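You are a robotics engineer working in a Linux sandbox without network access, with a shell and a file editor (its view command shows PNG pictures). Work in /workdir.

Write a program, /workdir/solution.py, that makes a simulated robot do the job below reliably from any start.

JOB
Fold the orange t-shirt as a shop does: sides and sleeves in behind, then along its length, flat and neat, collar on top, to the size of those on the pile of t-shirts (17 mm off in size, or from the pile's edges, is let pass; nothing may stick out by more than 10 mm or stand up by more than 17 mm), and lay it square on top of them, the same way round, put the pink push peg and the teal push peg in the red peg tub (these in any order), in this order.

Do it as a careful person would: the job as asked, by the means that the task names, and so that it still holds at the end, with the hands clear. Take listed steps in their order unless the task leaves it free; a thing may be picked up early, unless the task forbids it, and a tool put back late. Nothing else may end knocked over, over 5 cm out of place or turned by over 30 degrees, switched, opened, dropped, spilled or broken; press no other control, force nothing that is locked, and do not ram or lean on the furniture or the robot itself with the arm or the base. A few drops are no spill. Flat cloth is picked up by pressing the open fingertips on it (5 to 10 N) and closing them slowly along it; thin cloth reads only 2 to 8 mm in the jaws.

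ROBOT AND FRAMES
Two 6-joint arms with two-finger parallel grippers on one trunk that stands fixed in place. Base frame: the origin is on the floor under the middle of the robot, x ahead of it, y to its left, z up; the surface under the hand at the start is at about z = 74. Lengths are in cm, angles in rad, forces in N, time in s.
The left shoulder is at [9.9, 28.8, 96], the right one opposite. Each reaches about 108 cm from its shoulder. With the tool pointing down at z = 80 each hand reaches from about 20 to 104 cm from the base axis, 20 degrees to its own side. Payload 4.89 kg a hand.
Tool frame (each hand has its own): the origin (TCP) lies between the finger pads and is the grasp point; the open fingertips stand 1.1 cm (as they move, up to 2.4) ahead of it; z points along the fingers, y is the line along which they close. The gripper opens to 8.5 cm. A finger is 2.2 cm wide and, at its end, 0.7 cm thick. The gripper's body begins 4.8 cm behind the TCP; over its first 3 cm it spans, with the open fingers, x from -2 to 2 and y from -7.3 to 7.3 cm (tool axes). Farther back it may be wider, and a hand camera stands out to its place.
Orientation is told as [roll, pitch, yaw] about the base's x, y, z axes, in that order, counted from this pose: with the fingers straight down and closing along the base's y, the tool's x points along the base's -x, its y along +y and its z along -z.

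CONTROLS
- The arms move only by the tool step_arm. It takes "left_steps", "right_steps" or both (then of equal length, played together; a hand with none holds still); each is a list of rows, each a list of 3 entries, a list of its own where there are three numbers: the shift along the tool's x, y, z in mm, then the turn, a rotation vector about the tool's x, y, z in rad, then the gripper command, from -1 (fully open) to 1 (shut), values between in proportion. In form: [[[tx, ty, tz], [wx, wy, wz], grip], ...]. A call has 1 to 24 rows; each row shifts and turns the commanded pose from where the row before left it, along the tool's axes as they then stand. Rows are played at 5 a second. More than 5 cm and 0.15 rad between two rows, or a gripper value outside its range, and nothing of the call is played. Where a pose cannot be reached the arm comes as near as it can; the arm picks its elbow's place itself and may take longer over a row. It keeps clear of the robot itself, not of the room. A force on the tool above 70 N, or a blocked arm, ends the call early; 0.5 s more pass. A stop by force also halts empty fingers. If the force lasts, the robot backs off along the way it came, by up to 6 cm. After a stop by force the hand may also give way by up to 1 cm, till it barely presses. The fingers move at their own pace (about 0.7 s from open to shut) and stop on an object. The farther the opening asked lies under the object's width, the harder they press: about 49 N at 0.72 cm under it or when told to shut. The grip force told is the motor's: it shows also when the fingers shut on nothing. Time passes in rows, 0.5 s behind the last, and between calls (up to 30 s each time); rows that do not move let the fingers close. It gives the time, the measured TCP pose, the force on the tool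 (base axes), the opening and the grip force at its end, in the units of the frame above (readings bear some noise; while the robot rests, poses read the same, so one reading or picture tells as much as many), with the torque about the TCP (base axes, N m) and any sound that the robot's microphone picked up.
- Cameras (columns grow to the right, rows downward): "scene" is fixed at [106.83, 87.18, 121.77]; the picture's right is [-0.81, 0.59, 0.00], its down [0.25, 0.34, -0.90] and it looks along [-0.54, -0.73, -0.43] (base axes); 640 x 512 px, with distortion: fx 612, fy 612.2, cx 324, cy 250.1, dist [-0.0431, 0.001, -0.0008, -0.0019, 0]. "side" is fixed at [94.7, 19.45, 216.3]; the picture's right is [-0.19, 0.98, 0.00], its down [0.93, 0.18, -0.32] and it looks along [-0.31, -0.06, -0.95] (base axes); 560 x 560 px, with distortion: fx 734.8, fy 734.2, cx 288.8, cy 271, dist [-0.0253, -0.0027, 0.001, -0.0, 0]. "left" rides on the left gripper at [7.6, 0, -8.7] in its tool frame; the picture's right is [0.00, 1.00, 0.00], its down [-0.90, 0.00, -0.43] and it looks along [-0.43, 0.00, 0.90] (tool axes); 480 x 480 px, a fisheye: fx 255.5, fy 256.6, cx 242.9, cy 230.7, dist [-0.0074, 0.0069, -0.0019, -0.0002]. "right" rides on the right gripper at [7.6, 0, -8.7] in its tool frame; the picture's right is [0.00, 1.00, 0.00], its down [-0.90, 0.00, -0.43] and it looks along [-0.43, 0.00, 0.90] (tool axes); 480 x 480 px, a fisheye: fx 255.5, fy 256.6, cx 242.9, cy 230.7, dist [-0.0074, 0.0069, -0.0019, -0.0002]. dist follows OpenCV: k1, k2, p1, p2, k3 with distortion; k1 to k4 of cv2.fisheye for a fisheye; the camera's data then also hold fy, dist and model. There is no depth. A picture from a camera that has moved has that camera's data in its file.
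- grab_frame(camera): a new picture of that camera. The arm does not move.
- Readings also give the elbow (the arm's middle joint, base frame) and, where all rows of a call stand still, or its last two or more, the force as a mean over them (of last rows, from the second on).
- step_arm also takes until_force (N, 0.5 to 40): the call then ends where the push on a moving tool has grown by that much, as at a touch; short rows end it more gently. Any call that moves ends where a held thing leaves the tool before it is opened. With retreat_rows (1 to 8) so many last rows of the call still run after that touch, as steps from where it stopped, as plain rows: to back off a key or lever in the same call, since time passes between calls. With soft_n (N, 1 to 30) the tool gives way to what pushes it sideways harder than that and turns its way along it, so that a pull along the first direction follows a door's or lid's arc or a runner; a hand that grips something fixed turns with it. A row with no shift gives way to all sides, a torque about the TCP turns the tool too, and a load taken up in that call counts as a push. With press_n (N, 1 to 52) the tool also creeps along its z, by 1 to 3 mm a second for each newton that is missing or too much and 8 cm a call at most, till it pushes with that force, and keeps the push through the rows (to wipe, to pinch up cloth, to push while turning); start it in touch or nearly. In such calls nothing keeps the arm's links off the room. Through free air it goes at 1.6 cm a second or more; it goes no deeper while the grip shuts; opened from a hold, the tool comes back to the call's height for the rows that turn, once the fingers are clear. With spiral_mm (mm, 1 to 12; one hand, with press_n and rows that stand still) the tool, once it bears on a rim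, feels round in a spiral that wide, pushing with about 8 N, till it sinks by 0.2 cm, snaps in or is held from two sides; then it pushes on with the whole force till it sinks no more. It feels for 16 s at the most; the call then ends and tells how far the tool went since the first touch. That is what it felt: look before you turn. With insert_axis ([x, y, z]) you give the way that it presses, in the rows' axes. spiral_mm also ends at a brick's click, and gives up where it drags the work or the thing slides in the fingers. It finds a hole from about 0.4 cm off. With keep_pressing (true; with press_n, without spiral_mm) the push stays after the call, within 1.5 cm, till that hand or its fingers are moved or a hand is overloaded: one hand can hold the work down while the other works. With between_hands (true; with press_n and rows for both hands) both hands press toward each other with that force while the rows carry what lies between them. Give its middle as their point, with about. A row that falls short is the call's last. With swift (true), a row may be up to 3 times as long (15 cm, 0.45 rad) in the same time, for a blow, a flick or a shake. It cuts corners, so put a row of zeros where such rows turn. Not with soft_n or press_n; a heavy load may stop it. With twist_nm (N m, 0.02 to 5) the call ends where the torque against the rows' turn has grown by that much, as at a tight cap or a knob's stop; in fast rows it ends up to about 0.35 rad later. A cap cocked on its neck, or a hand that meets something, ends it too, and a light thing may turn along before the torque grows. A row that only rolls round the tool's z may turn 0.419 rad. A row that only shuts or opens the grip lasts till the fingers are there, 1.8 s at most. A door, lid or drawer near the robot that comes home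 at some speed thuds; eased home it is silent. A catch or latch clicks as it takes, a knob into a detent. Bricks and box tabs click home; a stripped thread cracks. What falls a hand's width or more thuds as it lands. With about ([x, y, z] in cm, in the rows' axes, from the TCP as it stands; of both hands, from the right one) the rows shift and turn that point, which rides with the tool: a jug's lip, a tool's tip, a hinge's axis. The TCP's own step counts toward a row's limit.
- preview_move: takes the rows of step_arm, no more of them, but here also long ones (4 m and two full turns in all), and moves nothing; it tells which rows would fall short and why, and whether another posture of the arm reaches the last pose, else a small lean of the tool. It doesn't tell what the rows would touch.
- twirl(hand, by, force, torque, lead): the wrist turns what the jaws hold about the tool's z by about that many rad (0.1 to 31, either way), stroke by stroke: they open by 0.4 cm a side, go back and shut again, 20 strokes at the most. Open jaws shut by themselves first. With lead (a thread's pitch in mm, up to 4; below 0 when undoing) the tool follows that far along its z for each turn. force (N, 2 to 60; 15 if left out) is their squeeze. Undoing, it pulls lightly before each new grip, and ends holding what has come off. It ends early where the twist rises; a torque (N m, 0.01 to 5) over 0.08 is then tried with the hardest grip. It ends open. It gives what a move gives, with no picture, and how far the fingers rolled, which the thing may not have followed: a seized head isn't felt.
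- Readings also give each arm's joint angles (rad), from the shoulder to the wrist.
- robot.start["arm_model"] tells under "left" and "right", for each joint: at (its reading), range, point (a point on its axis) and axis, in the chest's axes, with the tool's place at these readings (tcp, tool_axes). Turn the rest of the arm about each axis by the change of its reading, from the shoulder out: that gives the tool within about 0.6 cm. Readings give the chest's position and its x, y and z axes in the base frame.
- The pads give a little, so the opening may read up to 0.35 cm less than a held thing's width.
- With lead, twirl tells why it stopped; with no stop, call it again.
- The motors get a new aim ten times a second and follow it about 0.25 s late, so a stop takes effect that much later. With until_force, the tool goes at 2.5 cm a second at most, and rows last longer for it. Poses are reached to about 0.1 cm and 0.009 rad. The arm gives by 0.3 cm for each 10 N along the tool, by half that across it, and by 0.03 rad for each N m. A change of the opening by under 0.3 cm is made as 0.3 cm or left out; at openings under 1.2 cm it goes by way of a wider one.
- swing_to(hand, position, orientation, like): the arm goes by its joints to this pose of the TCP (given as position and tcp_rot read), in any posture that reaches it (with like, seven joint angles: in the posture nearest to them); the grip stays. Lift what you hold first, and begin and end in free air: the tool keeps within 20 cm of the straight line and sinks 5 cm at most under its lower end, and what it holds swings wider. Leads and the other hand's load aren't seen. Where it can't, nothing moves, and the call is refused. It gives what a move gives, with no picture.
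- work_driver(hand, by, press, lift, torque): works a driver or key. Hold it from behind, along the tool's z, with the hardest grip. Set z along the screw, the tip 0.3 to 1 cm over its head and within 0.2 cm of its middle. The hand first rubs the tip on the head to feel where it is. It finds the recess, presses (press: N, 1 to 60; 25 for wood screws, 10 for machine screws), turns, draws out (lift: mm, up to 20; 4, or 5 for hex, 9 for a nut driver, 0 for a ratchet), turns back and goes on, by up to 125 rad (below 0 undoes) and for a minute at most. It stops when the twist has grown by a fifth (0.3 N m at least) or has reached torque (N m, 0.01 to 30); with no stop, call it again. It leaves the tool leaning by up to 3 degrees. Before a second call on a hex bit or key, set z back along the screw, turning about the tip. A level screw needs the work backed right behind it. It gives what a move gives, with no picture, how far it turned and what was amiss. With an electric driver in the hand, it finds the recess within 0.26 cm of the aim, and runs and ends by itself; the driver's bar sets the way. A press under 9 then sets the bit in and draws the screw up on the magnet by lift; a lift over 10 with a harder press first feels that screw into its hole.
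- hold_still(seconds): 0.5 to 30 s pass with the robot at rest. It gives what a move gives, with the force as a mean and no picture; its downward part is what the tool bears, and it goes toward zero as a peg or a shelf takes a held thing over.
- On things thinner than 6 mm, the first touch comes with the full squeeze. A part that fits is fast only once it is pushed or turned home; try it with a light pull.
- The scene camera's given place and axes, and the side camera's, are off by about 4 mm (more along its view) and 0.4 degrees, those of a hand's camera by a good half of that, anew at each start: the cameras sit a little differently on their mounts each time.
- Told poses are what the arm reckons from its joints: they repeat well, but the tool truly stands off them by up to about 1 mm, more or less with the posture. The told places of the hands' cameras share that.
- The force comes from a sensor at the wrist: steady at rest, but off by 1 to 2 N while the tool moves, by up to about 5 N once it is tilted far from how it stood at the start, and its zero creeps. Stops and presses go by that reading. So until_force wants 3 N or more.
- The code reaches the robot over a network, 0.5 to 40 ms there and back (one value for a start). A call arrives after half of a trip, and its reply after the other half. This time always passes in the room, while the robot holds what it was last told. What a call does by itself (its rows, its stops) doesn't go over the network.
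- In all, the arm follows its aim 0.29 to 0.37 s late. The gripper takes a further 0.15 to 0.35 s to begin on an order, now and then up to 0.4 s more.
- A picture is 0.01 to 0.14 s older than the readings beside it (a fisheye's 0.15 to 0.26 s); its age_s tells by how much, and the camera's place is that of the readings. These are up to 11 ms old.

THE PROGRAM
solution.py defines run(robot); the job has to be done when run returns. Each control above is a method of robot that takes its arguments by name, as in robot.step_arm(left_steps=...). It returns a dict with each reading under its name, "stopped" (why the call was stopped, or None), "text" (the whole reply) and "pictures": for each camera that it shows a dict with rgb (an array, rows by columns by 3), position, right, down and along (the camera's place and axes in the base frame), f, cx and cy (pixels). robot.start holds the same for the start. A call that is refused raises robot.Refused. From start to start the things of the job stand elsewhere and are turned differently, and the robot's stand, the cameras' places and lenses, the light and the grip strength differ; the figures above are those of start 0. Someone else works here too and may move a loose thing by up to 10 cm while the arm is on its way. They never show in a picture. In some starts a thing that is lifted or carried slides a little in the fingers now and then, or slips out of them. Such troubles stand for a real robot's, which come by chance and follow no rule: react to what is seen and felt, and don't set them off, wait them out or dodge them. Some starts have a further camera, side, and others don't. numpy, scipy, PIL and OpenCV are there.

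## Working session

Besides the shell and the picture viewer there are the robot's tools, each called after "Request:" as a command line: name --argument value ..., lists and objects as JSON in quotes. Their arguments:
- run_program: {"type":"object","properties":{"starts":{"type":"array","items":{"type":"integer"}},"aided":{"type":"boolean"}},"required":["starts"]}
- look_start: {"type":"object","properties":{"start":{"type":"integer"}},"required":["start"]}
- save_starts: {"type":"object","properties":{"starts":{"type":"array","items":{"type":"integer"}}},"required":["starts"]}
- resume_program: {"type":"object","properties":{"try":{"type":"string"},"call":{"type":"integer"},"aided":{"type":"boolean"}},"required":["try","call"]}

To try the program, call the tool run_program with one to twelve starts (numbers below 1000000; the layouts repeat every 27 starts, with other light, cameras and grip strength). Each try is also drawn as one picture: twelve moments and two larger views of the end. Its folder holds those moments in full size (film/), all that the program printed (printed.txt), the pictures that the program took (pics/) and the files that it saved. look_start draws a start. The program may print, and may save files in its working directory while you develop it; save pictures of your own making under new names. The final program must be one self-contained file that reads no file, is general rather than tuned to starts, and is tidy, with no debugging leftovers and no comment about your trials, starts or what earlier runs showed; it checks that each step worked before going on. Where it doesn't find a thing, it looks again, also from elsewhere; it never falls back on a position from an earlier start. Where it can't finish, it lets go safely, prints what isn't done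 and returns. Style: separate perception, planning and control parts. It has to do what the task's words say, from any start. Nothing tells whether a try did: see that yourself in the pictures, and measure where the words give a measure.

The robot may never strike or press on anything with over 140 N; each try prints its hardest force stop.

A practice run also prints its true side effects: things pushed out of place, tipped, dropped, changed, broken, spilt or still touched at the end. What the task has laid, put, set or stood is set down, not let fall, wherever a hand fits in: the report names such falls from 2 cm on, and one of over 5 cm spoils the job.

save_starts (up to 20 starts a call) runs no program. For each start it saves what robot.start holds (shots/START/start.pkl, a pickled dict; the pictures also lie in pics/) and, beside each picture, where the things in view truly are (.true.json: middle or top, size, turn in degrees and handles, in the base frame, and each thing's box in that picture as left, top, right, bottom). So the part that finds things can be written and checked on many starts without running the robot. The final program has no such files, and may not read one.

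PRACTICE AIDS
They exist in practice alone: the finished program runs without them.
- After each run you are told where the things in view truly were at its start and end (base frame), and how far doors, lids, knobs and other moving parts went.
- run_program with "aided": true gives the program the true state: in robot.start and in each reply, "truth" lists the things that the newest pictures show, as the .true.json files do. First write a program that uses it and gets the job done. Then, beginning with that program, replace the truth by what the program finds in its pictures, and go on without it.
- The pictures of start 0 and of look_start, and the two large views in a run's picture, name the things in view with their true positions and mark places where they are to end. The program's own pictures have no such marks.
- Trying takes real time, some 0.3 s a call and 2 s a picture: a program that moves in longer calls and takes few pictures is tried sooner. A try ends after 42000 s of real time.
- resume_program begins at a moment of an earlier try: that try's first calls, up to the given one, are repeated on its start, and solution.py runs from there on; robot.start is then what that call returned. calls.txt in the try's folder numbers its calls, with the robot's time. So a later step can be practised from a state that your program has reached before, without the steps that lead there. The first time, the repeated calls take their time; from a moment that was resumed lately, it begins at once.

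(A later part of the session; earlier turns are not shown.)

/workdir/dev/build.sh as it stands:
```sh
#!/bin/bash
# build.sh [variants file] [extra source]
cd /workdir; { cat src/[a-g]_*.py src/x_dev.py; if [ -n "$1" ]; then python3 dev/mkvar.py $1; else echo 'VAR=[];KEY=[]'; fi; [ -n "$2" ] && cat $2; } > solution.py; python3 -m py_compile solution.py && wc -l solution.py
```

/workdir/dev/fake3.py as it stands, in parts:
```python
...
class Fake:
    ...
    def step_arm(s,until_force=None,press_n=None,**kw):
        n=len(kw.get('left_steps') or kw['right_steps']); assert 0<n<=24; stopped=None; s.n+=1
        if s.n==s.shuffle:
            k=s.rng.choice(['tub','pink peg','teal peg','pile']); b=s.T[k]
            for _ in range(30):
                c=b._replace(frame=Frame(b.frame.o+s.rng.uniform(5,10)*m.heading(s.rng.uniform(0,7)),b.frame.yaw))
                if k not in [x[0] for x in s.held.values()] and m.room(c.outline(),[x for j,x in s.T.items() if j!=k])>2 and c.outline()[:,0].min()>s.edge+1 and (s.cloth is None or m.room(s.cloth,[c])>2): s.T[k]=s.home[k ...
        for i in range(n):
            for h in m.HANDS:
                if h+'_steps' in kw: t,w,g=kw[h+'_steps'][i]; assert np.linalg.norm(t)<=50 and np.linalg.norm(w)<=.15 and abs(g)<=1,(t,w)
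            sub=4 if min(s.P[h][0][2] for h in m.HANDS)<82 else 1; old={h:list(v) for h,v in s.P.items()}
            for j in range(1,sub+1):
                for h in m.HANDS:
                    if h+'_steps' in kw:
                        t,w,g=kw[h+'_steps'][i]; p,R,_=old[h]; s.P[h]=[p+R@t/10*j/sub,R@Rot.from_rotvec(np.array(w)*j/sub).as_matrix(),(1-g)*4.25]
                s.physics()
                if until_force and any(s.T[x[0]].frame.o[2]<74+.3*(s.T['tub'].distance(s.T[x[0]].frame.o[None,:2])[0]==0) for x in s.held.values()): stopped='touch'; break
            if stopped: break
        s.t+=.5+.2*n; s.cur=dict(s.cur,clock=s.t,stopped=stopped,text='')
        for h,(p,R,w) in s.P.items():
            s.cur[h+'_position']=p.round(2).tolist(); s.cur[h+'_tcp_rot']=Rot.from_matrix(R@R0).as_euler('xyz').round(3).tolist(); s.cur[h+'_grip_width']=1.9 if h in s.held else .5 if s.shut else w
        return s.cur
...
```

```bash
cd /workdir && cat src/d_fold.py && cat src/f_arms.py && cat src/x_dev.py
```

```text
# ================================================================ planning: the folds

SHOULDER_GRIP, HEM_GRIP = 40.6, 2.0
ON_TABLE = 37.8      # length of the turned shirt that stays on the table; the collar end hangs over the edge
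PRESSED = 0.35       # height over the pile at which fingertips bear on the folded shirt with about 10 N

# The hands take the cloth at grip and move by slide along inward as they close; the rest are lists of poses.
Fold = namedtuple("Fold", "grip inward slide lift lay release")
# hang is the length of the packet below the fingers, which hold it at offset ± spread from its middle line.
Scoop = namedtuple("Scoop", "approach close lift hang offset spread")
Laying = namedtuple("Laying", "bring lay release")
Flip = namedtuple("Flip", "collar_hand side target")


def workable(boxes, make, *arguments, margin=1.0):
    """The moves of a fold, or None if the arms cannot play them."""
    try:
        fold = make(*arguments)
        path = interpolate(displaced(fold.grip, 11 * UP), [fold.grip, *fold.lift, *fold.lay, *fold.release])
    except Trouble as e:  #D
        WHY.append(make.__name__+str(e)); return None  #D
    except Trouble:
        return None
    WHY.append(make.__name__+str(fault(path, boxes, margin)))  #D
    return None if fault(path, boxes, margin) else fold
WHY=[]  #D


def letting_go(poses, width, way, track, converge=0.0):
    """Opens the jaws where they are and takes them off the cloth along a track of (way, height), each slanting toward the other."""
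    ways = {hand: way - SIDE[hand] * converge * np.cross(UP, way) for hand in HANDS}
    return [fitted({hand: pose.opened(width).shifted(along * ways[hand] + height * UP - pose.heel()) for hand, pose in poses.items()})
            for along, height in [(0, 0.05), (0.05, 0.1), (0.1, 0.15), *track]]


def flip_moves(shirt, flip):
    """Lifts the shirt by one fold line, turns it round and lays it on its face with that side on top."""
    k = PAR['A']; line_v, jaws, roll, bulge, drag = k.get('a', 9.5), k.get('jaws', 3.2), k.get('roll', 0.4), k.get('bulge', 0.5), k.get('drag', 1.5)
    collar_hand, side, target = flip
    spin = SIDE[collar_hand]
    middle, (tip_u, tip_v) = (SHOULDER_GRIP + HEM_GRIP) / 2, HALF_SHIRT[3]
    shirt = shirt.moved(middle, side * line_v, side * k.get('taper', 0.025)).moved(-middle, -side * line_v)
    first, last = shirt.yaw, wrap(target.yaw - np.pi) + spin * np.pi

    def both(pivot, yaw, z, trail=0.0, width=0.0, splay=0.0):
        line = Frame(pivot, yaw)
        tilt = side * trail * line.v
        return fitted({collar_hand: Pose(line.at(SHOULDER_GRIP - tip_u, 0, z), yaw - spin * np.pi, tilt - splay * line.u, width),
                       OTHER[collar_hand]: Pose(line.at(HEM_GRIP - tip_u, 0, z), yaw, tilt, width)}, width > 0)

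    length = tip_v + line_v - jaws / 2
    lift = [both(shirt.at(tip_u - back, side * (line_v - inward)), first, z) for back, inward, z in ((0, 2, 7), (1, 8, 20))]
    hung, landing = shirt.at(middle - 3, side * (line_v - 12)), target.at(tip_u, side * (tip_v + drag + 1))
    unturned = 0.25 * spin
    centre = landing - (tip_u - middle) * heading(last - unturned)
    for t in np.linspace(0, 1, 9):
        yaw = first + (last - unturned - first) * t
        pivot = hung + (centre - hung) * t ** 2 - (4 * np.sin(np.pi * t), 0, 0) + (tip_u - middle) * heading(yaw)
        lift.append(both(pivot, yaw, length + 2, splay=0.3 * t))
    lay = []
    for t in (0, 0.12, 0.25, 0.42, 0.6, 0.8, 0.92, 1):
        lead = bulge * np.sin(np.pi * t) ** 0.7
        across = tip_v - length * t - lead + drag * (1 - t) + 0.4 * t
        lay.append(both(target.at(tip_u, side * across), last - unturned * max(0, 0.8 - t / 0.3),
                        length * (1 - t) + lead / 2 + 1.3 * t, roll * t ** 2, splay=0.3 * (1 - t / 2)))
    grip = both(shirt.at(tip_u, side * line_v), first, 0.6, 0, jaws)
    return Fold(grip, -side * shirt.v, 0.0, lift, lay, letting_go(lay[-1], 2.2, -side * target.v, [(1.6, 2.5), (2, 8)]))


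def flap_moves(shirt, hem_hand):
    """Takes the open side by its hem corner and its cuff and turns it over onto the back."""
    k = PAR['B']; jaws, inset, roll, over, along = k.get('jaws', 2.8), k.get('inset', -0.7), k.get('roll', 0.5), k.get('over', 0.0), k.get('along', 0)
    peak, end, track, wide = k.get('peak', 0.9), k.get('end', 1.3), k.get('track', [(4.5, 1.2), (5.5, 4), (5.5, 8)]), k.get('wide', 2.6)
    frame, side = shirt.frame, shirt.side
    margin, taken = (inset + 0.6, 0) if along else (inset + 0.7 + jaws / 2, jaws / 2)
    skew = wrap(shirt.cuff.yaw - frame.yaw, np.pi)
    cuff_u, cuff_v = frame.local(shirt.cuff.at(side * k.get('up', 2.5), -margin))
    holds = {hem_hand: (2.2, shirt.hem - margin, 0.0, k.get('f0', 8.0)), OTHER[hem_hand]: (cuff_u, side * cuff_v, skew, k.get('f1', 9.6))}
    yaw = wrap(frame.yaw - np.pi) + along * side * np.pi / 2

    def both(out, up, z, trail, width=0.0):
        poses = {}
        for hand, (u, v, turn, fold) in holds.items():
            radius = v - taken - fold
            across = fold - over * (1 - out) / 2 + out * radius + (taken if width else 0)
            poses[hand] = Pose(frame.at(u, side * across, up * radius + z), yaw + turn * out, side * trail * roll * frame.v, width)
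        return fitted(poses, width > 0)

    lift = [both(0.85, 0.45 * peak, 0.3, 0.1), both(0.45, 0.85 * peak, 0.5, 0.3), both(0, peak, 0.8, 0.6)]
    high = k.get('high', 0)
    lay = [both(-0.45, 0.75 * peak, 1.0, 1), both(-0.8, max(high, 0.35 * peak), 1.1, 1), both(-np.sqrt(1 - high ** 2), high, end, 1)]
    return Fold(both(1, 0, 0.6, 0, jaws), -side * frame.v, taken, lift, lay, letting_go(lay[-1], wide, -side * frame.v, track))


def abreast(frame, u, z, spread, pitch=0.0, width=0.0, lean=0.2, skew=0.0):
    """Both hands side by side across a frame that points away from the robot, cameras outward.
    They pitch with the fingers toward u, and lean with the fingers toward each other."""
    poses = {}
    for hand, side in SIDE.items():
        yaw = frame.yaw - side * np.pi / 2
        axes = turned(frame.v, -pitch) @ turned(frame.u, -side * lean) @ Pose(None, yaw, UPRIGHT, width).axes()
        poses[hand] = Pose.from_axes(frame.at(u + skew * side * spread, side * spread, z), axes, width, yaw)
    return fitted(poses, width > 0 and pitch == 0)


def from_edge(frame, edge):
    """A frame at the table's edge that points away from the robot, and the distance from there to a frame that points back."""
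    away = Frame(frame.o, wrap(frame.yaw - np.pi))
    depth = edge.local(away.o)[0] / (away.u @ edge.u)
    return away.moved(-depth), depth


def halving_moves(strip, edge):
    """Takes the hem and lays it on the collar end, just over the table's edge."""
    k = PAR['C']; jaws, inset, pitch, peak = k.get('jaws', 2.8), k.get('inset', -0.8), k.get('pitch', 0.65), k.get('peak', 0.85)
    track, end = k.get('track', [(3.5, 1.2), (4.5, 4), (4.5, 8)]), k.get('end', 1.9)
    away, depth = from_edge(strip.frame, edge)
    away = away.moved(depth)
    spread, margin = min(strip.width(1), 2 * FOLD) / 2 - k.get('side', 2.0), inset + 0.7 + jaws / 2
    crease = (depth + k.get('hem', 0.7)) / 2
    radius = crease - margin - jaws / 2
    arc = [abreast(away, radius * np.cos(t) - crease, radius * np.sin(t) * (1 - (1 - peak) * abs(np.sin(t)) ** 0.5) + end * t / np.pi,
                   spread, pitch * min(1, t / 2.4), 0, 0.28, strip.end[1] * (1 - t / np.pi))
           for t in np.radians([18, 42, 66, 90, 114, 138, 160, 180])]
    grip = abreast(away, -margin, 1.3, spread, 0, jaws, 0.28, strip.end[1])
    return Fold(grip, -away.u, jaws / 2, arc[:4], arc[4:], letting_go(arc[-1], k.get('wide', 2.6), -away.u, track))


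def scoop_moves(packet, edge, lanes, bite):
    """Takes all layers of the packet where they overhang the table's edge, and lifts it until it hangs.
    Each hand comes along its lane (hand -> distance from the middle line) and reaches over the edge by bite."""
    k = PAR['T']
    offset, spread = (lanes["left"] - lanes["right"]) / 2, (lanes["left"] + lanes["right"]) / 2
    away, depth = from_edge(packet.frame.moved(0, -offset), edge)
    skew, hang, lean = np.tan(away.yaw - edge.yaw), depth - bite - 0.85, 0.29 + 0.065 * (7.1 - spread)

    def jaws(u, z, width):
        """The poses with the lower fingertips at this place, counted from the table's edge."""
        return {hand: pose.shifted(pose.axes() @ (0, np.sign(pose.axes()[2, 1]) * width / 2, shortening(width)))
                for hand, pose in abreast(away, u, z, spread, pitch, width, lean, skew).items()}

    for pitch in np.arange(k.get('pitch', 0.9), 0.5, -0.02):
        approach = [jaws(u, z, WIDE) for u, z in k.get('way', ((-5.5, 0), (-4.2, -3.0), (-2.2, -3.0), (-0.9, -2.0)))]
        if all(posture(hand, pose).trunk_gap > 0.4 for poses in approach for hand, pose in poses.items()):
            break
    close = [jaws(-0.6, -0.9, 6.5), jaws(-0.5, 0.5, 4.2), jaws(bite / 2 - 0.2, 0.7, 2.4), jaws(bite, 0.7, 1.2), *[jaws(bite, 0.7, 0.0)] * 3]
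    lift = [abreast(away, depth - hang * np.cos(t), 0.7 + hang * np.sin(t), spread, pitch * (1 - t / 1.9), 0, lean) for t in (0.3, 0.7, 1.1, 1.5)]
    return Scoop(approach, close, lift + [abreast(away, depth, hang + KINDS["pile"].top + 4, spread, 0.15, 0, lean)], hang, offset, spread)


def pile_top(pile):
    return Frame(pile.frame.at(0.25), pile.frame.yaw, TABLE + pile.top)


def laying_moves(scoop, pile):
    """Sets the hanging packet's fold on the pile's near edge, lays it down away from there and strokes the collar flat."""
    k = PAR['T']; drag = k.get('drag', 3.5)
    near, hang, spread = pile_top(pile).moved(k.get('near', -11.2), scoop.offset), scoop.hang, scoop.spread
    lay = [abreast(near, -2.5, hang - drag + 0.5, spread, 0.1)]
    lay += [abreast(near, (hang - drag) * np.cos(t) - 0.5, (hang - drag) * np.sin(t) + 1.2 * np.cos(t), spread)
            for t in np.radians([80, 62, 44, 26, 12])]
    lay.append(abreast(near, hang - k.get('short', 0.6), k.get('end', 1.3), spread))
    release = letting_go(lay[-1], k.get('wide', 3.4), near.u, k.get('track', [(4.0, 1.4), (5.2, 1.0), (5.2, -0.2), (5.2, 4), (4.5, 9)]), k.get('conv', 0.35))
    return Laying([abreast(near, -4.5, hang + 4, spread, 0.15)], lay, release)


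def both_hands(frame, u, v, z, width=WIDE):
    """Both hands to either side of a frame's middle line, with their fingertips at this height."""
    return abreast(frame, u, z - shortening(width), v, 0, width)


def right_hand(frame, u, v, z, width=WIDE):
    """The right hand alone, with its fingertips at this place."""
    return {"right": reachable("right", Pose(frame.at(u, v, z - shortening(width)), frame.yaw + np.pi / 2, UPRIGHT, width), True)}


def stroke(top, fingers, v, height):
    """Strokes a collar that stands up over to its side, at this height, and presses it down."""
    track = [(0.5, 11), (0.5, height + 0.4), (6.5, height), *[(8.6, height - 0.4)] * 3, *[(8.6, PRESSED)] * 2, (8.6, 7)]
    return [fingers(top, u, v, z, 1.4) for u, z in track]


def spreading(top, v):
    """One fingertip holds the shirt down while the jaws open, so that the other one draws the collar out flat."""
    k = PAR['N']; z, rear = k.get('z', 1.0), k.get('rear', 4.0)
    track = [(3.0, 7), (3.0, z), (3.0, z), *((width, z) for width in np.linspace(3.6, WIDE, 9)), (WIDE, z), (WIDE, z), (WIDE, 7)]
    return [right_hand(top, rear + width / 2, v, z, width) for width, z in track]


def pat(top, fingers, u, v):
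    """Presses straight down, so that nothing is dragged along."""
    return [fingers(top, u, v, z) for z in (7, PRESSED, PRESSED, 7)]


def smoothing_moves(top, height):
    """Touches that flatten the shirt on the pile, of both hands and then of one; each begins and ends in the air."""
    middle = (4.8, 0), (1.6, 0), (-1.6, 2.3), (-1.6, -2.3), (-4.8, -2.3), (-4.8, 2.3)
    return [[stroke(top, both_hands, 6.0, height), *(pat(top, both_hands, u, 6.8) for u in (4.8, 1.6, -1.6, -4.8))],
            [stroke(top, right_hand, 0, height), *(pat(top, right_hand, u, v) for u, v in middle)]]


def squaring_moves(laid, top):
    """The fingertips of both hands bear on the folded shirt and slide it to the middle of the pile's top.
    They go a little farther, since the cloth gives."""
    way, turn = laid.local(top.o), wrap(top.yaw - laid.yaw)
    goal = laid.moved(*(way + np.clip(0.6 * way, -0.8, 0.8)), turn + np.clip(turn, -0.09, 0.09))
    return [both_hands(frame, 0, 6.5, z) for frame, z in ((laid, 9), (laid, PRESSED), (goal, PRESSED), (goal, 9))]


def plan_flap(shirt, boxes, margins):
    """The moves that turn the open side in, with the first of these margins that can be kept, or None."""
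    hands = sorted(HANDS, key=lambda hand: distance(hand, shirt.frame.at(2, shirt.side * 10)))
    return next(filter(None, (workable(boxes, flap_moves, shirt, hand, margin=margin) for margin in margins for hand in hands)), None)


# ================================================================ control: the arms

CLOTH = 0.04         # the least that shut jaws read with cloth between them
ALL_LAYERS = (0.6, 0.5, 0.41, CLOTH)     # the least accepted with the folded shirt between them, try by try


def grip_command(width):
    return float(np.clip(1 - 2 * width / WIDE, -1, 1))


def row(before, after):
    """The step_arm row that leads from one pose to the next."""
    old, new = before.axes(), after.axes()
    shift = after.tip - before.tip - TIP * (new - old)[:, 2]
    return [(10 * old.T @ shift).tolist(), Rotation.from_matrix(old.T @ new).as_rotvec().tolist(), grip_command(after.width)]


class Arms:
    """Moves the hands through poses and reads them back."""

    def __init__(self, robot):
        self.robot = robot
        self.reading = robot.start
        self.aim = {hand: resting(hand) for hand in HANDS}
        self.loads = {}          # hand -> the opening under which its load is gone

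    def pose(self, hand):
        axes = Rotation.from_euler("xyz", self.reading[hand + "_tcp_rot"]).as_matrix() @ np.diag([-1.0, 1, -1])
        return Pose.from_axes(self.reading[hand + "_position"] + TIP * axes[:, 2], axes, self.aim[hand].width, self.aim[hand].yaw)

    def poses(self):
        return {hand: self.pose(hand) for hand in HANDS}

    def opening(self, hand):
        return self.reading[hand + "_grip_width"]

    def empty_hands(self):
        return [hand for hand, least in self.loads.items() if self.opening(hand) < least]

    def pictures(self, hands=HANDS):
        return [Picture(grab(self, hand)) for hand in hands]  #D
        return [Picture(self.robot.grab_frame(camera=hand)["pictures"][hand]) for hand in hands]

    def call(self, rows, **options):
        try:
            self.reading = self.robot.step_arm(**{hand + "_steps": steps for hand, steps in rows.items()}, **options)
        except self.robot.Refused as refusal:
            raise Trouble(f"a move was refused ({refusal})") from None
        say(self)  #D
        return self.reading["stopped"]

    def miss(self, poses):
        """How far the hands are from these poses; a turn counts with the way of a point 8 cm off."""
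        return max(np.linalg.norm(pose.tip - poses[hand].tip) + 8 * np.linalg.norm(pose.axes() - poses[hand].axes(), 2)
                   for hand, pose in self.poses().items())

    def move(self, keys, step=4.6, **options):
        """Plays poses (hand -> Pose) one after another. Returns whether an until_force touch ended it."""
        hands = [hand for hand in HANDS if any(hand in key for key in keys)]
        path, stalls = interpolate(self.poses(), keys, step), 0
        problem = fault(path[2:], margin=-1.0)
        if problem:
            raise Trouble(problem)
        while len(path) > 1:
            part = path[:25]
            stopped = self.call({hand: [row(a[hand], b[hand]) for a, b in zip(part, part[1:])] for hand in hands}, **options)
            self.aim = part[-1]
            if self.empty_hands() or (self.loads and "held thing left" in (stopped or "")):
                self.loads = {}
                raise Lost("something slipped out of a hand")
            if stopped and "until_force" in options:
                return True
            done = len(part) - 1
            if stopped or self.miss(part[-1]) > 1.5:
                log('SHORT', '%.1f' % self.miss(part[-1]), len(part) - 1, [l for l in self.reading['text'].splitlines() if not l.startswith(('left_','right_','chest'))])  #D
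                done, stalls = min(range(done), key=lambda index: self.miss(part[index])), stalls + 1
                self.aim = part[done]
                if stalls > 6 or "force" in (stopped or "") or self.miss(part[done]) > 6:
                    raise Trouble(f"the arms did not get through a move ({stopped or 'they fell short'})")
            path = interpolate(self.poses(), path[done + 1:], 1.5 * step)
        return False

    def travel(self, goal):
        """Takes empty hands to poses in free air: together if they can, else one after the other."""
        now = self.poses()
        up = {hand: reachable(hand, pose.shifted((TABLE + 13 - pose.tip[2]) * UP)) for hand, pose in now.items() if pose.tip[2] < TABLE + 10.5}
        single = [{hand: pose} for hand, pose in goal.items()]
        aside = [{hand: resting(hand)._replace(yaw=0.5 * (now[hand].yaw + goal.get(hand, now[hand]).yaw) * keep)} for keep in (1, 0) for hand in HANDS]
        for first, then in product([[], *([key] for key in aside), aside[2:], aside[:1:-1]], ([goal], single, single[::-1])):
            keys = [key for key in (up, *first, *then) if key]
            if not fault(interpolate(now, keys)[2:], margin=0.5):
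                return self.move(keys + keys[-1:]) if keys else False
        raise Trouble("there is no free way for the arms")

    def press(self, hands, force, rows=4):
        self.call({hand: [[[0, 0, 0], [0, 0, 0], grip_command(self.aim[hand].width)]] * rows for hand in hands}, press_n=force)

    def pinch(self, hands, slide, force):
        """Presses the open fingertips on cloth and closes them slowly along it, while the hands move by slide."""
        start = self.aim[hands[0]].width
        self.press(hands, force)
        widths = [*np.arange(start, 1.3, -0.31), 0.0, 0.0, 0.0]
        rows = {}
        for hand in hands:
            shift = 10 * self.pose(hand).axes().T @ slide / start
            rows[hand] = [[(shift * (before - width) + (0.6 * (-1) ** index, 0, 0)).tolist(), [0, 0, 0], grip_command(width)]
                          for index, (before, width) in enumerate(zip(widths, widths[1:]))]
            self.aim = {**self.aim, hand: self.aim[hand].opened(0.0)}
        self.call(rows, press_n=force)

    def lift(self, keys, step):
        """Carries cloth through poses with both hands. If it escapes, goes back to where it began and returns False."""
        keys = [self.poses(), *keys]
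        self.loads = dict.fromkeys(HANDS, CLOTH)
        try:
            self.move(keys[1:2], step)
            self.move(keys[2:], step)
        except Lost:
            self.move(keys[min(range(len(keys)), key=lambda index: self.miss(keys[index]))::-1], step)
            return False
        self.loads = {}
        return True

    def let_go(self, hands=HANDS):
        """Opens the jaws where they are and lifts the hands off."""
        self.loads = {}
        self.move([{hand: self.pose(hand).shifted(0.1 * UP).opened(max(self.aim[hand].width, 3.0)) for hand in hands}] * 3)
        self.travel({})

    def set_down(self):
        """Lowers whatever the hands hold until it touches, and lets go of it."""
        self.loads = {}
        shut = {hand: pose for hand, pose in self.poses().items() if pose.width < 2}
        if shut:
            sink = min(pose.tip[2] for pose in shut.values()) - TABLE - 0.3
            self.move([{hand: pose.shifted(-sink * UP) for hand, pose in shut.items()}], 2.0, until_force=5)
        self.let_go()

import json,time,collections
T0=time.time(); FAKE=False; PAR=collections.defaultdict(dict); ALL=('left','right','scene','side'); SEEN={}; COUNT=collections.Counter()
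np.set_printoptions(precision=2,suppress=True)
def log(*a):
    with open('log.txt','a') as f: print(*a,file=f)
def say(s):
    l=s.reading
    log('t=%.1f'%l['clock'],l['stopped'] or '',*['| %s %s %s F%s w%.2f g%.0f'%(h[0],l[h+'_position'],l[h+'_tcp_rot'],l[h+'_force'],l[h+'_grip_width'],l[h+'_finger_force']) for h in('left','right')])
def note(r):
    tr=r.get('truth') or []
    for t in (tr['things'] if isinstance(tr,dict) else tr):
        if 'centre' in t: SEEN[t['name']]=t
    return tr
LAST={}
def grab(arms,c):
    r=arms.robot.grab_frame(camera=c); LAST[c]=(r['pictures'][c],note(r)); return r['pictures'][c]
def keep(job,tag,c):
    p,tr=LAST[c]; F=job.aim_frame
    if not FAKE: cv2.imwrite(f'x_{tag}_{c}.png',p['rgb'][...,::-1]); json.dump({**{k:(x.tolist() if hasattr(x,'tolist') else x) for k,x in p.items() if k!='rgb'},'truth':tr,'frame':[*F.o,F.yaw]},open(f'x_{tag}_{c}.json','w'))
def state(job,tag):
    F=job.aim_frame; t=SEEN.get('orange t-shirt'); L=lambda q:[*np.round(F.local(q),1).tolist(),round(float(q[2]-F.o[2]),1)]
    if t and not FAKE: log('#',tag,'T%d'%(time.time()-T0),'own',[L(q) for q in t['own_corners']],'cor',[L(q) for q in t['corners']],'neck',L(t['neck']),'mid',L(t['centre']),'top %.1f'%(t['top_z']-F.o[2]),t['lies_open'])
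def show(job,tag,*cams):
    if FAKE: return
    for c in cams:
        if c in job.arms.robot.start['pictures']: grab(job.arms,c); keep(job,tag,c)
    state(job,tag)
NAMES={'pile':'folded blue t-shirt','tub':'red peg tub','pink peg':'pink push peg','teal peg':'teal push peg'}
def truth_of(name):
    t=SEEN.get(NAMES[name]); return t and (t['centre'],t['yaw']+90*(name=='pile'))
def planned(job,shirt,flip):
    job.aim_frame=flip.target; log('plan',flip.collar_hand,flip.side,flip.target.o,'edge',job.edge.o[0].round(2),round(job.edge.yaw,3),'shirt',shirt.o,round(shirt.yaw,3))
def measured(job,tag,m,edge=None):
    F=job.aim_frame; log('measured',tag,F.local(m.frame.o),'%.1f'%np.degrees(wrap(m.frame.yaw-F.yaw)),*(('hem %.1f'%m.hem,'cuff',m.frame.local(m.cuff.o),'%.0f'%np.degrees(wrap(m.cuff.yaw-m.frame.yaw))) if tag=='A4' else ('w',m.width([0,10,20,40]),'skew %.2f'%m.end(7))),edge and ('edge',edge.at(0,m.frame.o[1])[0].round(2),round(edge.yaw,3)))
    for c in HANDS: keep(job,tag,c)
    show(job,tag,'scene','side')
def laid_dev(job,top,tag,P):
    F=job.aim_frame=top; keep(job,tag,'right'); state(job,tag); pts=cloth_outline(P,job.edge,7.3,True); m,L=measure_laid(pts,top); w=measure_strip(pts[np.all(abs(top.local(pts))<(16,14),axis=1)],top.moved(-11.2),18).width
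    t=truth_of('pile'); log('measured',tag,F.local(m.o),'%.1f'%np.degrees(wrap(m.yaw-F.yaw)),'len',np.array(L),'w',w([0,10,20]),'pile',t and (F.local(t[0]),round(t[1]-np.degrees(F.yaw),1)))
    show(job,tag,'scene')
def setup(job):
    r=job.arms.robot; note(r.start); job.aim_frame=Frame((0,0),0); key=tuple(r.start['left_position'][:2])
    if key in KEY: PAR.update(VAR[KEY.index(key)][1])
    log(dict(PAR))
def dev_steps(job,steps):
    return DEV(job,steps) if 'DEV' in globals() else steps
```

```bash
cd /workdir && sed -i 's/else .5 if s.shut else w/else .75 if s.shut else w/' dev/fake3.py && dev/build.sh && (timeout 500 python3 dev/fake3.py 0 1 2 3 > /tmp/f1.txt 2>&1; cat /tmp/f1.txt)
```

```text
1510 solution.py
0 t215 calls 92 pics 32 stage 4 pile 0.0 pegs [[0.1, -1.9], [-0.0, 1.9]] [] 9s
1 t270 calls 116 pics 45 stage 4 pile 0.5 pegs [[0.0, -1.9], [0.0, 1.9]] [] 12s
2 t252 calls 111 pics 41 stage 4 pile 1.0 pegs [[-0.0, -1.9], [0.0, 1.9]] [] 11s
3 t269 calls 122 pics 46 stage 4 pile 0.7 pegs [[-0.0, -1.9], [-0.0, 1.9]] [] 11s
```

```bash
cd /workdir && (timeout 560 python3 dev/fake3.py $(seq 4 15) > /tmp/f1.txt 2>&1 &  timeout 560 python3 dev/fake3.py $(seq 16 26) > /tmp/f2.txt 2>&1; wait); cat /tmp/f1.txt /tmp/f2.txt; dev/build.sh dev/v22.txt
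```

```text
4 t268 calls 118 pics 43 stage 4 pile 0.8 pegs [[0.0, -1.9], [0.1, 1.9]] [] 15s
5 t221 calls 91 pics 32 stage 4 pile 0.0 pegs [[-0.0, -1.9], [0.1, 1.9]] [] 9s
6 t259 calls 113 pics 43 stage 4 pile 0.5 pegs [[0.0, -1.9], [-0.0, 1.9]] [] 10s
7 t240 calls 100 pics 37 stage 4 pile 0.6 pegs [[0.0, -1.9], [-0.0, 1.9]] [] 9s
8 t265 calls 114 pics 42 stage 4 pile 1.1 pegs [[-0.0, 1.9], [0.0, -1.9]] [] 11s
9 t271 calls 119 pics 43 stage 4 pile 0.8 pegs [[-0.0, -1.9], [-0.0, 2.0]] [] 12s
10 t304 calls 142 pics 57 stage 4 pile 0.8 pegs [[0.0, 1.9], [0.0, -1.9]] [] 15s
11 t271 calls 118 pics 45 stage 4 pile 0.7 pegs [[0.0, 1.9], [0.1, -1.9]] [] 14s
12 t252 calls 110 pics 40 stage 4 pile 0.5 pegs [[0.0, -1.9], [-0.0, 1.9]] [] 10s
13 t261 calls 110 pics 40 stage 4 pile 0.4 pegs [[0.0, -1.9], [-0.0, 1.9]] [] 10s
14 t271 calls 119 pics 43 stage 4 pile 0.7 pegs [[0.0, -1.9], [0.0, 1.9]] [] 11s
15 t253 calls 111 pics 40 stage 4 pile 0.6 pegs [[0.0, -1.9], [-0.0, 1.9]] ['pile high'] 9s
16 t266 calls 122 pics 46 stage 4 pile 0.7 pegs [[0.0, -1.9], [0.0, 1.9]] [] 12s
17 t278 calls 128 pics 52 stage 4 pile 1.7 pegs [[0.0, -1.9], [-0.0, 1.9]] [] 12s
18 t269 calls 121 pics 46 stage 4 pile 0.7 pegs [[-0.0, -1.9], [0.0, 1.9]] [] 11s
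19 t234 calls 101 pics 39 stage 4 pile 0.9 pegs [[0.1, -1.9], [0.0, 1.9]] [] 10s
20 t250 calls 112 pics 41 stage 4 pile 0.0 pegs [[-0.0, -1.9], [0.0, 1.9]] [] 10s
21 t263 calls 119 pics 43 stage 4 pile 0.8 pegs [[0.0, 1.9], [0.0, -1.9]] [] 10s
22 t272 calls 122 pics 46 stage 4 pile 0.9 pegs [[-0.0, 1.9], [0.0, -1.8]] [] 13s
23 t263 calls 122 pics 46 stage 4 pile 0.5 pegs [[-0.0, 1.9], [0.0, -1.9]] [] 11s
24 t262 calls 114 pics 43 stage 4 pile 1.0 pegs [[0.1, 1.9], [-0.0, -1.9]] [] 13s
25 t248 calls 110 pics 40 stage 4 pile 0.6 pegs [[-0.0, 1.9], [0.0, -1.9]] [] 9s
26 t257 calls 109 pics 40 stage 4 pile 0.8 pegs [[-0.0, -1.9], [0.0, 1.9]] [] 10s
1511 solution.py
```

Request:
run_program --starts '[73,77,113,40,47,51,56,60,61,69,68,62]' --aided true

```text
start 73: the program ran to its end; ended at 307 s after 211 calls; force stops 0; side effects: none; picture: runs/023_start73/film.png
truly, at the start (base frame, cm): orange t-shirt middle [78.0, 1.5, 74.2], its own corners (two of the hem, then the upper outer ends) [[52.1, 13.4, 74.2], [58.5, -19.3, 74.2], [93.9, -21.1, 74.2], [84.5, 28.5, 74.3]], the middle of its top edge [97.9, 5.4, 74.2], 100% lying open; pink push peg middle [51.2, 44.2, 74.8], turned -146.0 degrees; red peg tub top [67.1, 40.5, 74.4], turned -119.0 degrees; teal push peg middle [56.7, -41.9, 74.8], turned 52.0 degrees; red peg tub middle [67.1, 40.5, 76.5], turned -119.0 degrees
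truly, at the end (base frame, cm): orange t-shirt middle [78.7, -38.9, 81.3], its own corners (two of the hem, then the upper outer ends) [[87.5, -36.1, 81.5], [88.5, -42.0, 81.2], [78.8, -34.5, 81.1], [83.5, -43.7, 81.7]], the middle of its top edge [90.0, -38.2, 80.4], 28% lying open; pink push peg middle [65.5, 41.3, 75.2], turned -119.0 degrees; red peg tub top [67.1, 40.5, 74.4], turned -119.0 degrees; teal push peg middle [68.8, 39.2, 75.2], turned 61.0 degrees; red peg tub middle [67.1, 40.5, 76.5], turned -119.0 degrees; folded blue t-shirt middle [79.6, -39.0, 79.2], turned -83.0 degrees; folded yellow t-shirt middle [80.8, -37.9, 77.1], turned -82.0 degrees; folded green t-shirt middle [80.8, -38.4, 75.0], turned -84.0 degrees

start 77: the program ran to its end; ended at 402 s after 254 calls; force stops 0; side effects: none; picture: runs/023_start77/film.png
truly, at the start (base frame, cm): orange t-shirt middle [74.3, 12.1, 74.2], its own corners (two of the hem, then the upper outer ends) [[49.8, 26.6, 74.2], [52.7, -6.5, 74.2], [87.9, -12.1, 74.3], [83.5, 38.2, 74.3]], the middle of its top edge [94.5, 13.8, 74.2], 100% lying open; pink push peg middle [54.7, 45.2, 74.8], turned 177.0 degrees; red peg tub top [73.6, 48.7, 74.4], turned -53.0 degrees; teal push peg middle [61.0, -16.5, 74.8], turned -178.0 degrees; red peg tub middle [73.6, 48.7, 76.5], turned -53.0 degrees; folded blue t-shirt middle [78.6, -34.5, 79.2], turned -102.0 degrees; folded yellow t-shirt middle [79.1, -34.8, 77.1], turned -101.0 degrees; folded green t-shirt middle [78.4, -35.1, 75.0], turned -104.0 degrees
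truly, at the end (base frame, cm): orange t-shirt middle [76.0, -34.7, 81.3], its own corners (two of the hem, then the upper outer ends) [[83.8, -35.0, 80.9], [83.4, -39.2, 81.2], [76.7, -30.5, 81.3], [79.4, -41.0, 81.6]], the middle of its top edge [88.0, -36.5, 80.4], 29% lying open; pink push peg middle [75.2, 49.6, 75.2], turned 127.0 degrees; red peg tub top [73.6, 48.7, 74.4], turned -53.0 degrees; teal push peg middle [71.9, 47.5, 75.2], turned 128.0 degrees; red peg tub middle [73.6, 48.7, 76.5], turned -53.0 degrees; folded blue t-shirt middle [77.4, -34.7, 79.2], turned -99.0 degrees; folded yellow t-shirt middle [77.9, -34.9, 77.1], turned -98.0 degrees; folded green t-shirt middle [77.4, -35.4, 75.0], turned -100.0 degrees

start 113: the program ran to its end; ended at 319 s after 200 calls; force stops 0; side effects: none; picture: runs/023_start113/film.png
truly, at the start (base frame, cm): orange t-shirt middle [68.6, 5.1, 74.2], its own corners (two of the hem, then the upper outer ends) [[43.6, 18.8, 74.2], [47.7, -14.3, 74.2], [83.1, -18.6, 74.3], [76.9, 31.5, 74.3]], the middle of its top edge [88.7, 7.5, 74.2], 100% lying open; pink push peg middle [56.0, 49.1, 74.8], turned -80.0 degrees; red peg tub top [77.8, 42.5, 74.4], turned -104.0 degrees; teal push peg middle [64.8, -17.4, 74.8], turned -157.0 degrees; red peg tub middle [77.8, 42.5, 76.5], turned -104.0 degrees; folded blue t-shirt middle [65.6, -40.3, 79.2], turned -60.0 degrees; folded yellow t-shirt middle [65.8, -40.0, 77.1], turned -59.0 degrees
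truly, at the end (base frame, cm): orange t-shirt middle [65.5, -40.3, 81.3], its own corners (two of the hem, then the upper outer ends) [[71.9, -33.5, 81.3], [73.4, -36.3, 81.1], [65.5, -33.2, 81.6], [68.8, -43.3, 81.5]], the middle of its top edge [75.0, -34.5, 80.4], 27% lying open; pink push peg middle [76.0, 43.3, 75.2], turned 76.0 degrees; red peg tub top [77.8, 42.5, 74.4], turned -104.0 degrees; teal push peg middle [79.6, 42.1, 75.2], turned -104.0 degrees; folded blue t-shirt middle [65.7, -40.3, 79.2], turned -60.0 degrees; folded yellow t-shirt middle [65.8, -40.0, 77.1], turned -59.0 degrees; folded green t-shirt middle [65.7, -40.9, 75.0], turned -62.0 degrees; red peg tub middle [77.8, 42.5, 76.5], turned -104.0 degrees

start 40: the program ran to its end; ended at 370 s after 227 calls; force stops 0; side effects: none; picture: runs/023_start40/film.png
truly, at the start (base frame, cm): orange t-shirt middle [73.6, 0.1, 74.2], its own corners (two of the hem, then the upper outer ends) [[48.6, 13.8, 74.2], [52.6, -19.3, 74.2], [88.1, -23.6, 74.3], [81.9, 26.5, 74.3]], the middle of its top edge [93.7, 2.5, 74.2], 100% lying open; pink push peg middle [65.1, 23.0, 74.8], turned 18.0 degrees; red peg tub top [73.7, 40.9, 74.4], turned -101.0 degrees; teal push peg middle [58.5, -38.5, 74.8], turned 85.0 degrees; red peg tub middle [73.7, 40.9, 76.5], turned -101.0 degrees; folded blue t-shirt middle [76.8, -43.2, 79.2], turned -59.0 degrees; folded yellow t-shirt middle [76.9, -43.0, 77.1], turned -58.0 degrees; folded green t-shirt middle [76.8, -43.8, 75.0], turned -61.0 degrees
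truly, at the end (base frame, cm): orange t-shirt middle [75.3, -43.8, 81.3], its own corners (two of the hem, then the upper outer ends) [[81.2, -37.0, 80.9], [84.6, -43.8, 81.3], [76.5, -39.4, 81.1], [81.3, -47.0, 81.6]], the middle of its top edge [86.0, -40.1, 80.4], 28% lying open; pink push peg middle [71.7, 41.7, 75.2], turned 80.0 degrees; red peg tub top [73.7, 40.9, 74.4], turned -101.0 degrees; teal push peg middle [75.4, 40.7, 75.2], turned 80.0 degrees; folded blue t-shirt middle [75.8, -43.0, 79.2], turned -60.0 degrees; folded yellow t-shirt middle [76.0, -42.7, 77.1], turned -59.0 degrees; red peg tub middle [73.7, 40.9, 76.5], turned -101.0 degrees; folded green t-shirt middle [75.7, -43.2, 75.0], turned -62.0 degrees

start 47: the program ran to its end; ended at 350 s after 230 calls; force stops 0; side effects: none; picture: runs/023_start47/film.png
truly, at the start (base frame, cm): orange t-shirt middle [79.6, 4.4, 74.2], its own corners (two of the hem, then the upper outer ends) [[55.3, 19.3, 74.2], [57.8, -13.9, 74.2], [92.9, -19.9, 74.3], [89.2, 30.4, 74.3]], the middle of its top edge [99.8, 5.9, 74.2], 100% lying open; pink push peg middle [55.5, 46.5, 74.8], turned 155.0 degrees; red peg tub top [79.0, 42.2, 74.4], turned -111.0 degrees; teal push peg middle [48.1, -26.5, 74.8], turned -82.0 degrees; folded blue t-shirt middle [70.1, -34.0, 79.2], turned -91.0 degrees; folded yellow t-shirt middle [70.7, -33.5, 77.1], turned -90.0 degrees; folded green t-shirt middle [70.1, -34.3, 75.0], turned -93.0 degrees; red peg tub middle [79.0, 42.2, 76.5], turned -111.0 degrees
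truly, at the end (base frame, cm): orange t-shirt middle [68.9, -33.3, 81.3], its own corners (two of the hem, then the upper outer ends) [[77.7, -33.8, 81.2], [78.0, -37.0, 81.2], [70.8, -29.1, 81.1], [72.0, -39.7, 81.6]], the middle of its top edge [80.0, -34.2, 80.5], 27% lying open; pink push peg middle [77.1, 42.4, 75.2], turned -110.0 degrees; red peg tub top [79.0, 42.2, 74.4], turned -111.0 degrees; teal push peg middle [80.7, 41.1, 75.2], turned -110.0 degrees; folded blue t-shirt middle [70.1, -34.0, 79.2], turned -91.0 degrees; folded yellow t-shirt middle [70.7, -33.5, 77.1], turned -90.0 degrees; folded green t-shirt middle [70.1, -34.3, 75.0], turned -93.0 degrees; red peg tub middle [79.0, 42.2, 76.5], turned -111.0 degrees

start 51: the program ran to its end; ended at 358 s after 236 calls; force stops 0; side effects: none; picture: runs/023_start51/film.png
truly, at the start (base frame, cm): orange t-shirt middle [82.5, -6.8, 74.2], its own corners (two of the hem, then the upper outer ends) [[57.0, 6.0, 74.2], [62.3, -26.9, 74.2], [97.8, -29.9, 74.3], [89.8, 19.9, 74.3]], the middle of its top edge [102.5, -3.6, 74.2], 100% lying open; pink push peg middle [66.0, 20.9, 74.8], turned -38.0 degrees; red peg tub top [74.3, 35.6, 74.4], turned -85.0 degrees; teal push peg middle [60.8, -52.0, 74.8], turned -127.0 degrees; red peg tub middle [74.3, 35.6, 76.5], turned -85.0 degrees; folded blue t-shirt middle [90.6, -50.4, 79.2], turned -76.0 degrees; folded yellow t-shirt middle [91.1, -49.5, 77.1], turned -75.0 degrees; folded green t-shirt middle [90.7, -50.1, 75.0], turned -77.0 degrees
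truly, at the end (base frame, cm): orange t-shirt middle [88.0, -50.7, 81.4], its own corners (two of the hem, then the upper outer ends) [[96.3, -48.5, 81.0], [95.1, -54.3, 81.6], [89.7, -44.8, 81.2], [92.8, -55.1, 81.8]], the middle of its top edge [99.5, -51.0, 80.4], 28% lying open; pink push peg middle [76.0, 35.6, 75.2], turned -84.0 degrees; red peg tub top [74.3, 35.6, 74.4], turned -85.0 degrees; teal push peg middle [72.1, 35.4, 75.2], turned 95.0 degrees; red peg tub middle [74.3, 35.6, 76.5], turned -85.0 degrees

start 56: the program ran to its end; ended at 381 s after 242 calls; force stops 0; side effects: none; picture: runs/023_start56/film.png
truly, at the start (base frame, cm): orange t-shirt middle [68.9, -13.9, 74.2], its own corners (two of the hem, then the upper outer ends) [[44.7, 1.1, 74.2], [47.0, -32.1, 74.2], [82.1, -38.2, 74.3], [78.6, 12.1, 74.3]], the middle of its top edge [89.1, -12.4, 74.2], 100% lying open; pink push peg middle [53.2, 23.7, 74.8], turned -131.0 degrees; red peg tub top [73.1, 31.5, 74.4], turned -103.0 degrees; teal push peg middle [51.4, -42.7, 74.8], turned 15.0 degrees; red peg tub middle [73.1, 31.5, 76.5], turned -103.0 degrees; folded blue t-shirt middle [74.0, -50.4, 79.2], turned -116.0 degrees; folded yellow t-shirt middle [74.5, -49.8, 77.1], turned -115.0 degrees; folded green t-shirt middle [73.7, -50.1, 75.0], turned -118.0 degrees
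truly, at the end (base frame, cm): orange t-shirt middle [72.8, -49.6, 81.3], its own corners (two of the hem, then the upper outer ends) [[80.8, -49.9, 81.1], [79.9, -54.6, 81.4], [75.6, -45.1, 81.1], [74.1, -56.0, 81.6]], the middle of its top edge [83.2, -55.6, 80.3], 28% lying open; pink push peg middle [71.5, 31.7, 75.2], turned -102.0 degrees; red peg tub top [73.1, 31.5, 74.4], turned -103.0 degrees; teal push peg middle [75.3, 31.1, 75.2], turned 78.0 degrees; folded blue t-shirt middle [73.4, -49.7, 79.2], turned -113.0 degrees; folded yellow t-shirt middle [73.9, -49.3, 77.1], turned -112.0 degrees; folded green t-shirt middle [73.4, -49.3, 75.0], turned -114.0 degrees; red peg tub middle [73.1, 31.5, 76.5], turned -103.0 degrees

start 60: the program ran to its end; ended at 399 s after 249 calls; force stops 0; side effects: none; picture: runs/023_start60/film.png
truly, at the start (base frame, cm): orange t-shirt middle [69.7, -11.9, 74.2], its own corners (two of the hem, then the upper outer ends) [[43.3, -1.0, 74.2], [51.0, -33.4, 74.2], [86.7, -33.8, 74.3], [75.1, 15.3, 74.3]], the middle of its top edge [89.4, -7.2, 74.2], 100% lying open; pink push peg middle [53.5, 38.1, 74.8], turned 81.0 degrees; red peg tub top [76.2, 30.2, 74.4], turned -112.0 degrees; teal push peg middle [47.3, -52.0, 74.8], turned -133.0 degrees; folded blue t-shirt middle [66.5, -48.8, 79.2], turned -80.0 degrees; folded yellow t-shirt middle [67.1, -47.7, 77.1], turned -79.0 degrees; folded green t-shirt middle [66.7, -48.4, 75.0], turned -81.0 degrees; red peg tub middle [76.2, 30.2, 76.5], turned -112.0 degrees
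truly, at the end (base frame, cm): orange t-shirt middle [64.7, -48.0, 81.3], its own corners (two of the hem, then the upper outer ends) [[72.8, -45.7, 81.1], [73.7, -49.7, 81.2], [65.0, -43.2, 81.5], [69.6, -53.1, 81.6]], the middle of its top edge [76.3, -47.4, 80.5], 28% lying open; pink push peg middle [74.5, 30.9, 75.2], turned 69.0 degrees; red peg tub top [76.2, 30.2, 74.4], turned -112.0 degrees; teal push peg middle [77.9, 29.1, 75.2], turned -113.0 degrees; folded blue t-shirt middle [65.5, -48.2, 79.2], turned -82.0 degrees; folded yellow t-shirt middle [66.1, -47.1, 77.1], turned -81.0 degrees; folded green t-shirt middle [65.7, -47.3, 75.0], turned -83.0 degrees; red peg tub middle [76.2, 30.2, 76.5], turned -112.0 degrees

start 61: the program ran to its end; ended at 326 s after 214 calls; force stops 0; side effects: none; picture: runs/023_start61/film.png
truly, at the start (base frame, cm): orange t-shirt middle [72.5, -3.7, 74.2], its own corners (two of the hem, then the upper outer ends) [[46.7, 8.5, 74.2], [52.7, -24.3, 74.2], [88.3, -26.5, 74.3], [79.2, 23.2, 74.3]], the middle of its top edge [92.5, 0.0, 74.2], 100% lying open; pink push peg middle [50.5, 42.0, 74.8], turned 116.0 degrees; red peg tub top [56.1, 25.1, 74.4], turned -108.0 degrees; teal push peg middle [48.3, -32.7, 74.8], turned 98.0 degrees; folded blue t-shirt middle [72.8, -46.8, 79.2], turned -70.0 degrees; folded yellow t-shirt middle [73.1, -46.4, 77.1], turned -69.0 degrees; red peg tub middle [56.1, 25.1, 76.5], turned -108.0 degrees; folded green t-shirt middle [72.8, -46.9, 75.0], turned -71.0 degrees
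truly, at the end (base frame, cm): orange t-shirt middle [71.2, -47.4, 81.3], its own corners (two of the hem, then the upper outer ends) [[78.3, -42.8, 81.0], [79.7, -46.3, 81.1], [72.4, -44.3, 81.2], [76.8, -51.9, 82.0]], the middle of its top edge [82.4, -43.3, 80.4], 28% lying open; pink push peg middle [54.2, 26.1, 75.2], turned -108.0 degrees; red peg tub top [56.1, 25.1, 74.4], turned -108.0 degrees; teal push peg middle [57.8, 24.9, 75.2], turned 71.0 degrees; folded blue t-shirt middle [72.0, -47.1, 79.2], turned -69.0 degrees; folded yellow t-shirt middle [72.3, -46.7, 77.1], turned -68.0 degrees; folded green t-shirt middle [72.0, -47.0, 75.0], turned -70.0 degrees; red peg tub middle [56.1, 25.1, 76.5], turned -108.0 degrees

start 69: the program ran to its end; ended at 428 s after 272 calls; force stops 0; side effects: none; picture: runs/023_start69/film.png
truly, at the start (base frame, cm): orange t-shirt middle [73.6, 5.1, 74.2], its own corners (two of the hem, then the upper outer ends) [[48.6, 18.8, 74.2], [52.6, -14.3, 74.2], [88.1, -18.6, 74.3], [81.9, 31.5, 74.3]], the middle of its top edge [93.7, 7.5, 74.2], 100% lying open; pink push peg middle [61.6, 30.7, 74.8], turned -121.0 degrees; red peg tub top [80.1, 47.1, 74.4], turned -94.0 degrees; teal push peg middle [53.8, -20.4, 74.8], turned 40.0 degrees; red peg tub middle [80.1, 47.1, 76.5], turned -94.0 degrees; folded blue t-shirt middle [71.7, -39.3, 79.2], turned -103.0 degrees; folded yellow t-shirt middle [72.2, -39.5, 77.1], turned -102.0 degrees; folded green t-shirt middle [71.5, -39.8, 75.0], turned -105.0 degrees
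truly, at the end (base frame, cm): orange t-shirt middle [70.4, -38.2, 81.4], its own corners (two of the hem, then the upper outer ends) [[78.6, -39.1, 81.1], [78.3, -42.1, 81.5], [74.4, -33.4, 82.1], [71.9, -44.2, 81.4]], the middle of its top edge [81.6, -38.8, 80.4], 25% lying open; pink push peg middle [78.3, 46.8, 75.2], turned -94.0 degrees; red peg tub top [80.1, 47.1, 74.4], turned -94.0 degrees; teal push peg middle [82.2, 46.5, 75.2], turned 86.0 degrees; folded blue t-shirt middle [71.5, -38.6, 79.2], turned -98.0 degrees; folded yellow t-shirt middle [72.1, -38.7, 77.1], turned -97.0 degrees; folded green t-shirt middle [71.5, -39.2, 75.0], turned -99.0 degrees; red peg tub middle [80.1, 47.1, 76.5], turned -94.0 degrees

start 68: the program ran to its end; ended at 377 s after 239 calls; force stops 0; side effects: none; picture: runs/023_start68/film.png
truly, at the start (base frame, cm): orange t-shirt middle [74.7, 6.5, 74.2], its own corners (two of the hem, then the upper outer ends) [[49.7, 20.2, 74.2], [53.8, -12.9, 74.2], [89.2, -17.2, 74.3], [83.0, 32.9, 74.3]], the middle of its top edge [94.8, 8.9, 74.2], 100% lying open; pink push peg middle [63.6, 54.6, 74.8], turned -40.0 degrees; red peg tub top [79.2, 46.5, 74.4], turned -83.0 degrees; teal push peg middle [64.3, -22.6, 74.8], turned 164.0 degrees; red peg tub middle [79.2, 46.5, 76.5], turned -83.0 degrees
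truly, at the end (base frame, cm): orange t-shirt middle [78.3, -42.0, 81.3], its own corners (two of the hem, then the upper outer ends) [[87.1, -38.8, 81.2], [87.3, -42.0, 81.4], [79.1, -35.9, 81.2], [81.8, -47.2, 81.7]], the middle of its top edge [89.2, -42.2, 80.5], 26% lying open; pink push peg middle [81.1, 46.4, 75.2], turned -83.0 degrees; red peg tub top [79.2, 46.5, 74.4], turned -83.0 degrees; teal push peg middle [77.3, 46.1, 75.2], turned 98.0 degrees; folded blue t-shirt middle [78.9, -41.8, 79.2], turned -83.0 degrees; folded yellow t-shirt middle [79.6, -40.6, 77.1], turned -81.0 degrees; red peg tub middle [79.2, 46.5, 76.5], turned -83.0 degrees; folded green t-shirt middle [79.2, -40.9, 75.0], turned -83.0 degrees

start 62: the program ran to its end; ended at 348 s after 233 calls; force stops 0; side effects: none; picture: runs/023_start62/film.png
truly, at the start (base frame, cm): orange t-shirt middle [78.6, 5.1, 74.2], its own corners (two of the hem, then the upper outer ends) [[53.6, 18.8, 74.2], [57.6, -14.3, 74.2], [93.1, -18.6, 74.3], [86.9, 31.5, 74.3]], the middle of its top edge [98.7, 7.5, 74.2], 100% lying open; pink push peg middle [61.7, 38.4, 74.8], turned 156.0 degrees; red peg tub top [76.6, 45.1, 74.4], turned -90.0 degrees; teal push peg middle [61.8, -27.9, 74.8], turned -18.0 degrees; red peg tub middle [76.6, 45.1, 76.5], turned -90.0 degrees
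truly, at the end (base frame, cm): orange t-shirt middle [85.2, -34.5, 81.3], its own corners (two of the hem, then the upper outer ends) [[94.2, -33.7, 80.9], [93.7, -36.7, 81.6], [84.9, -30.8, 81.8], [89.5, -39.8, 81.6]], the middle of its top edge [96.4, -34.6, 80.4], 26% lying open; pink push peg middle [77.9, 45.3, 75.2], turned -90.0 degrees; red peg tub top [76.5, 45.1, 74.4], turned -90.0 degrees; teal push peg middle [74.1, 44.8, 75.2], turned 90.0 degrees; red peg tub middle [76.5, 45.1, 76.5], turned -90.0 degrees
```

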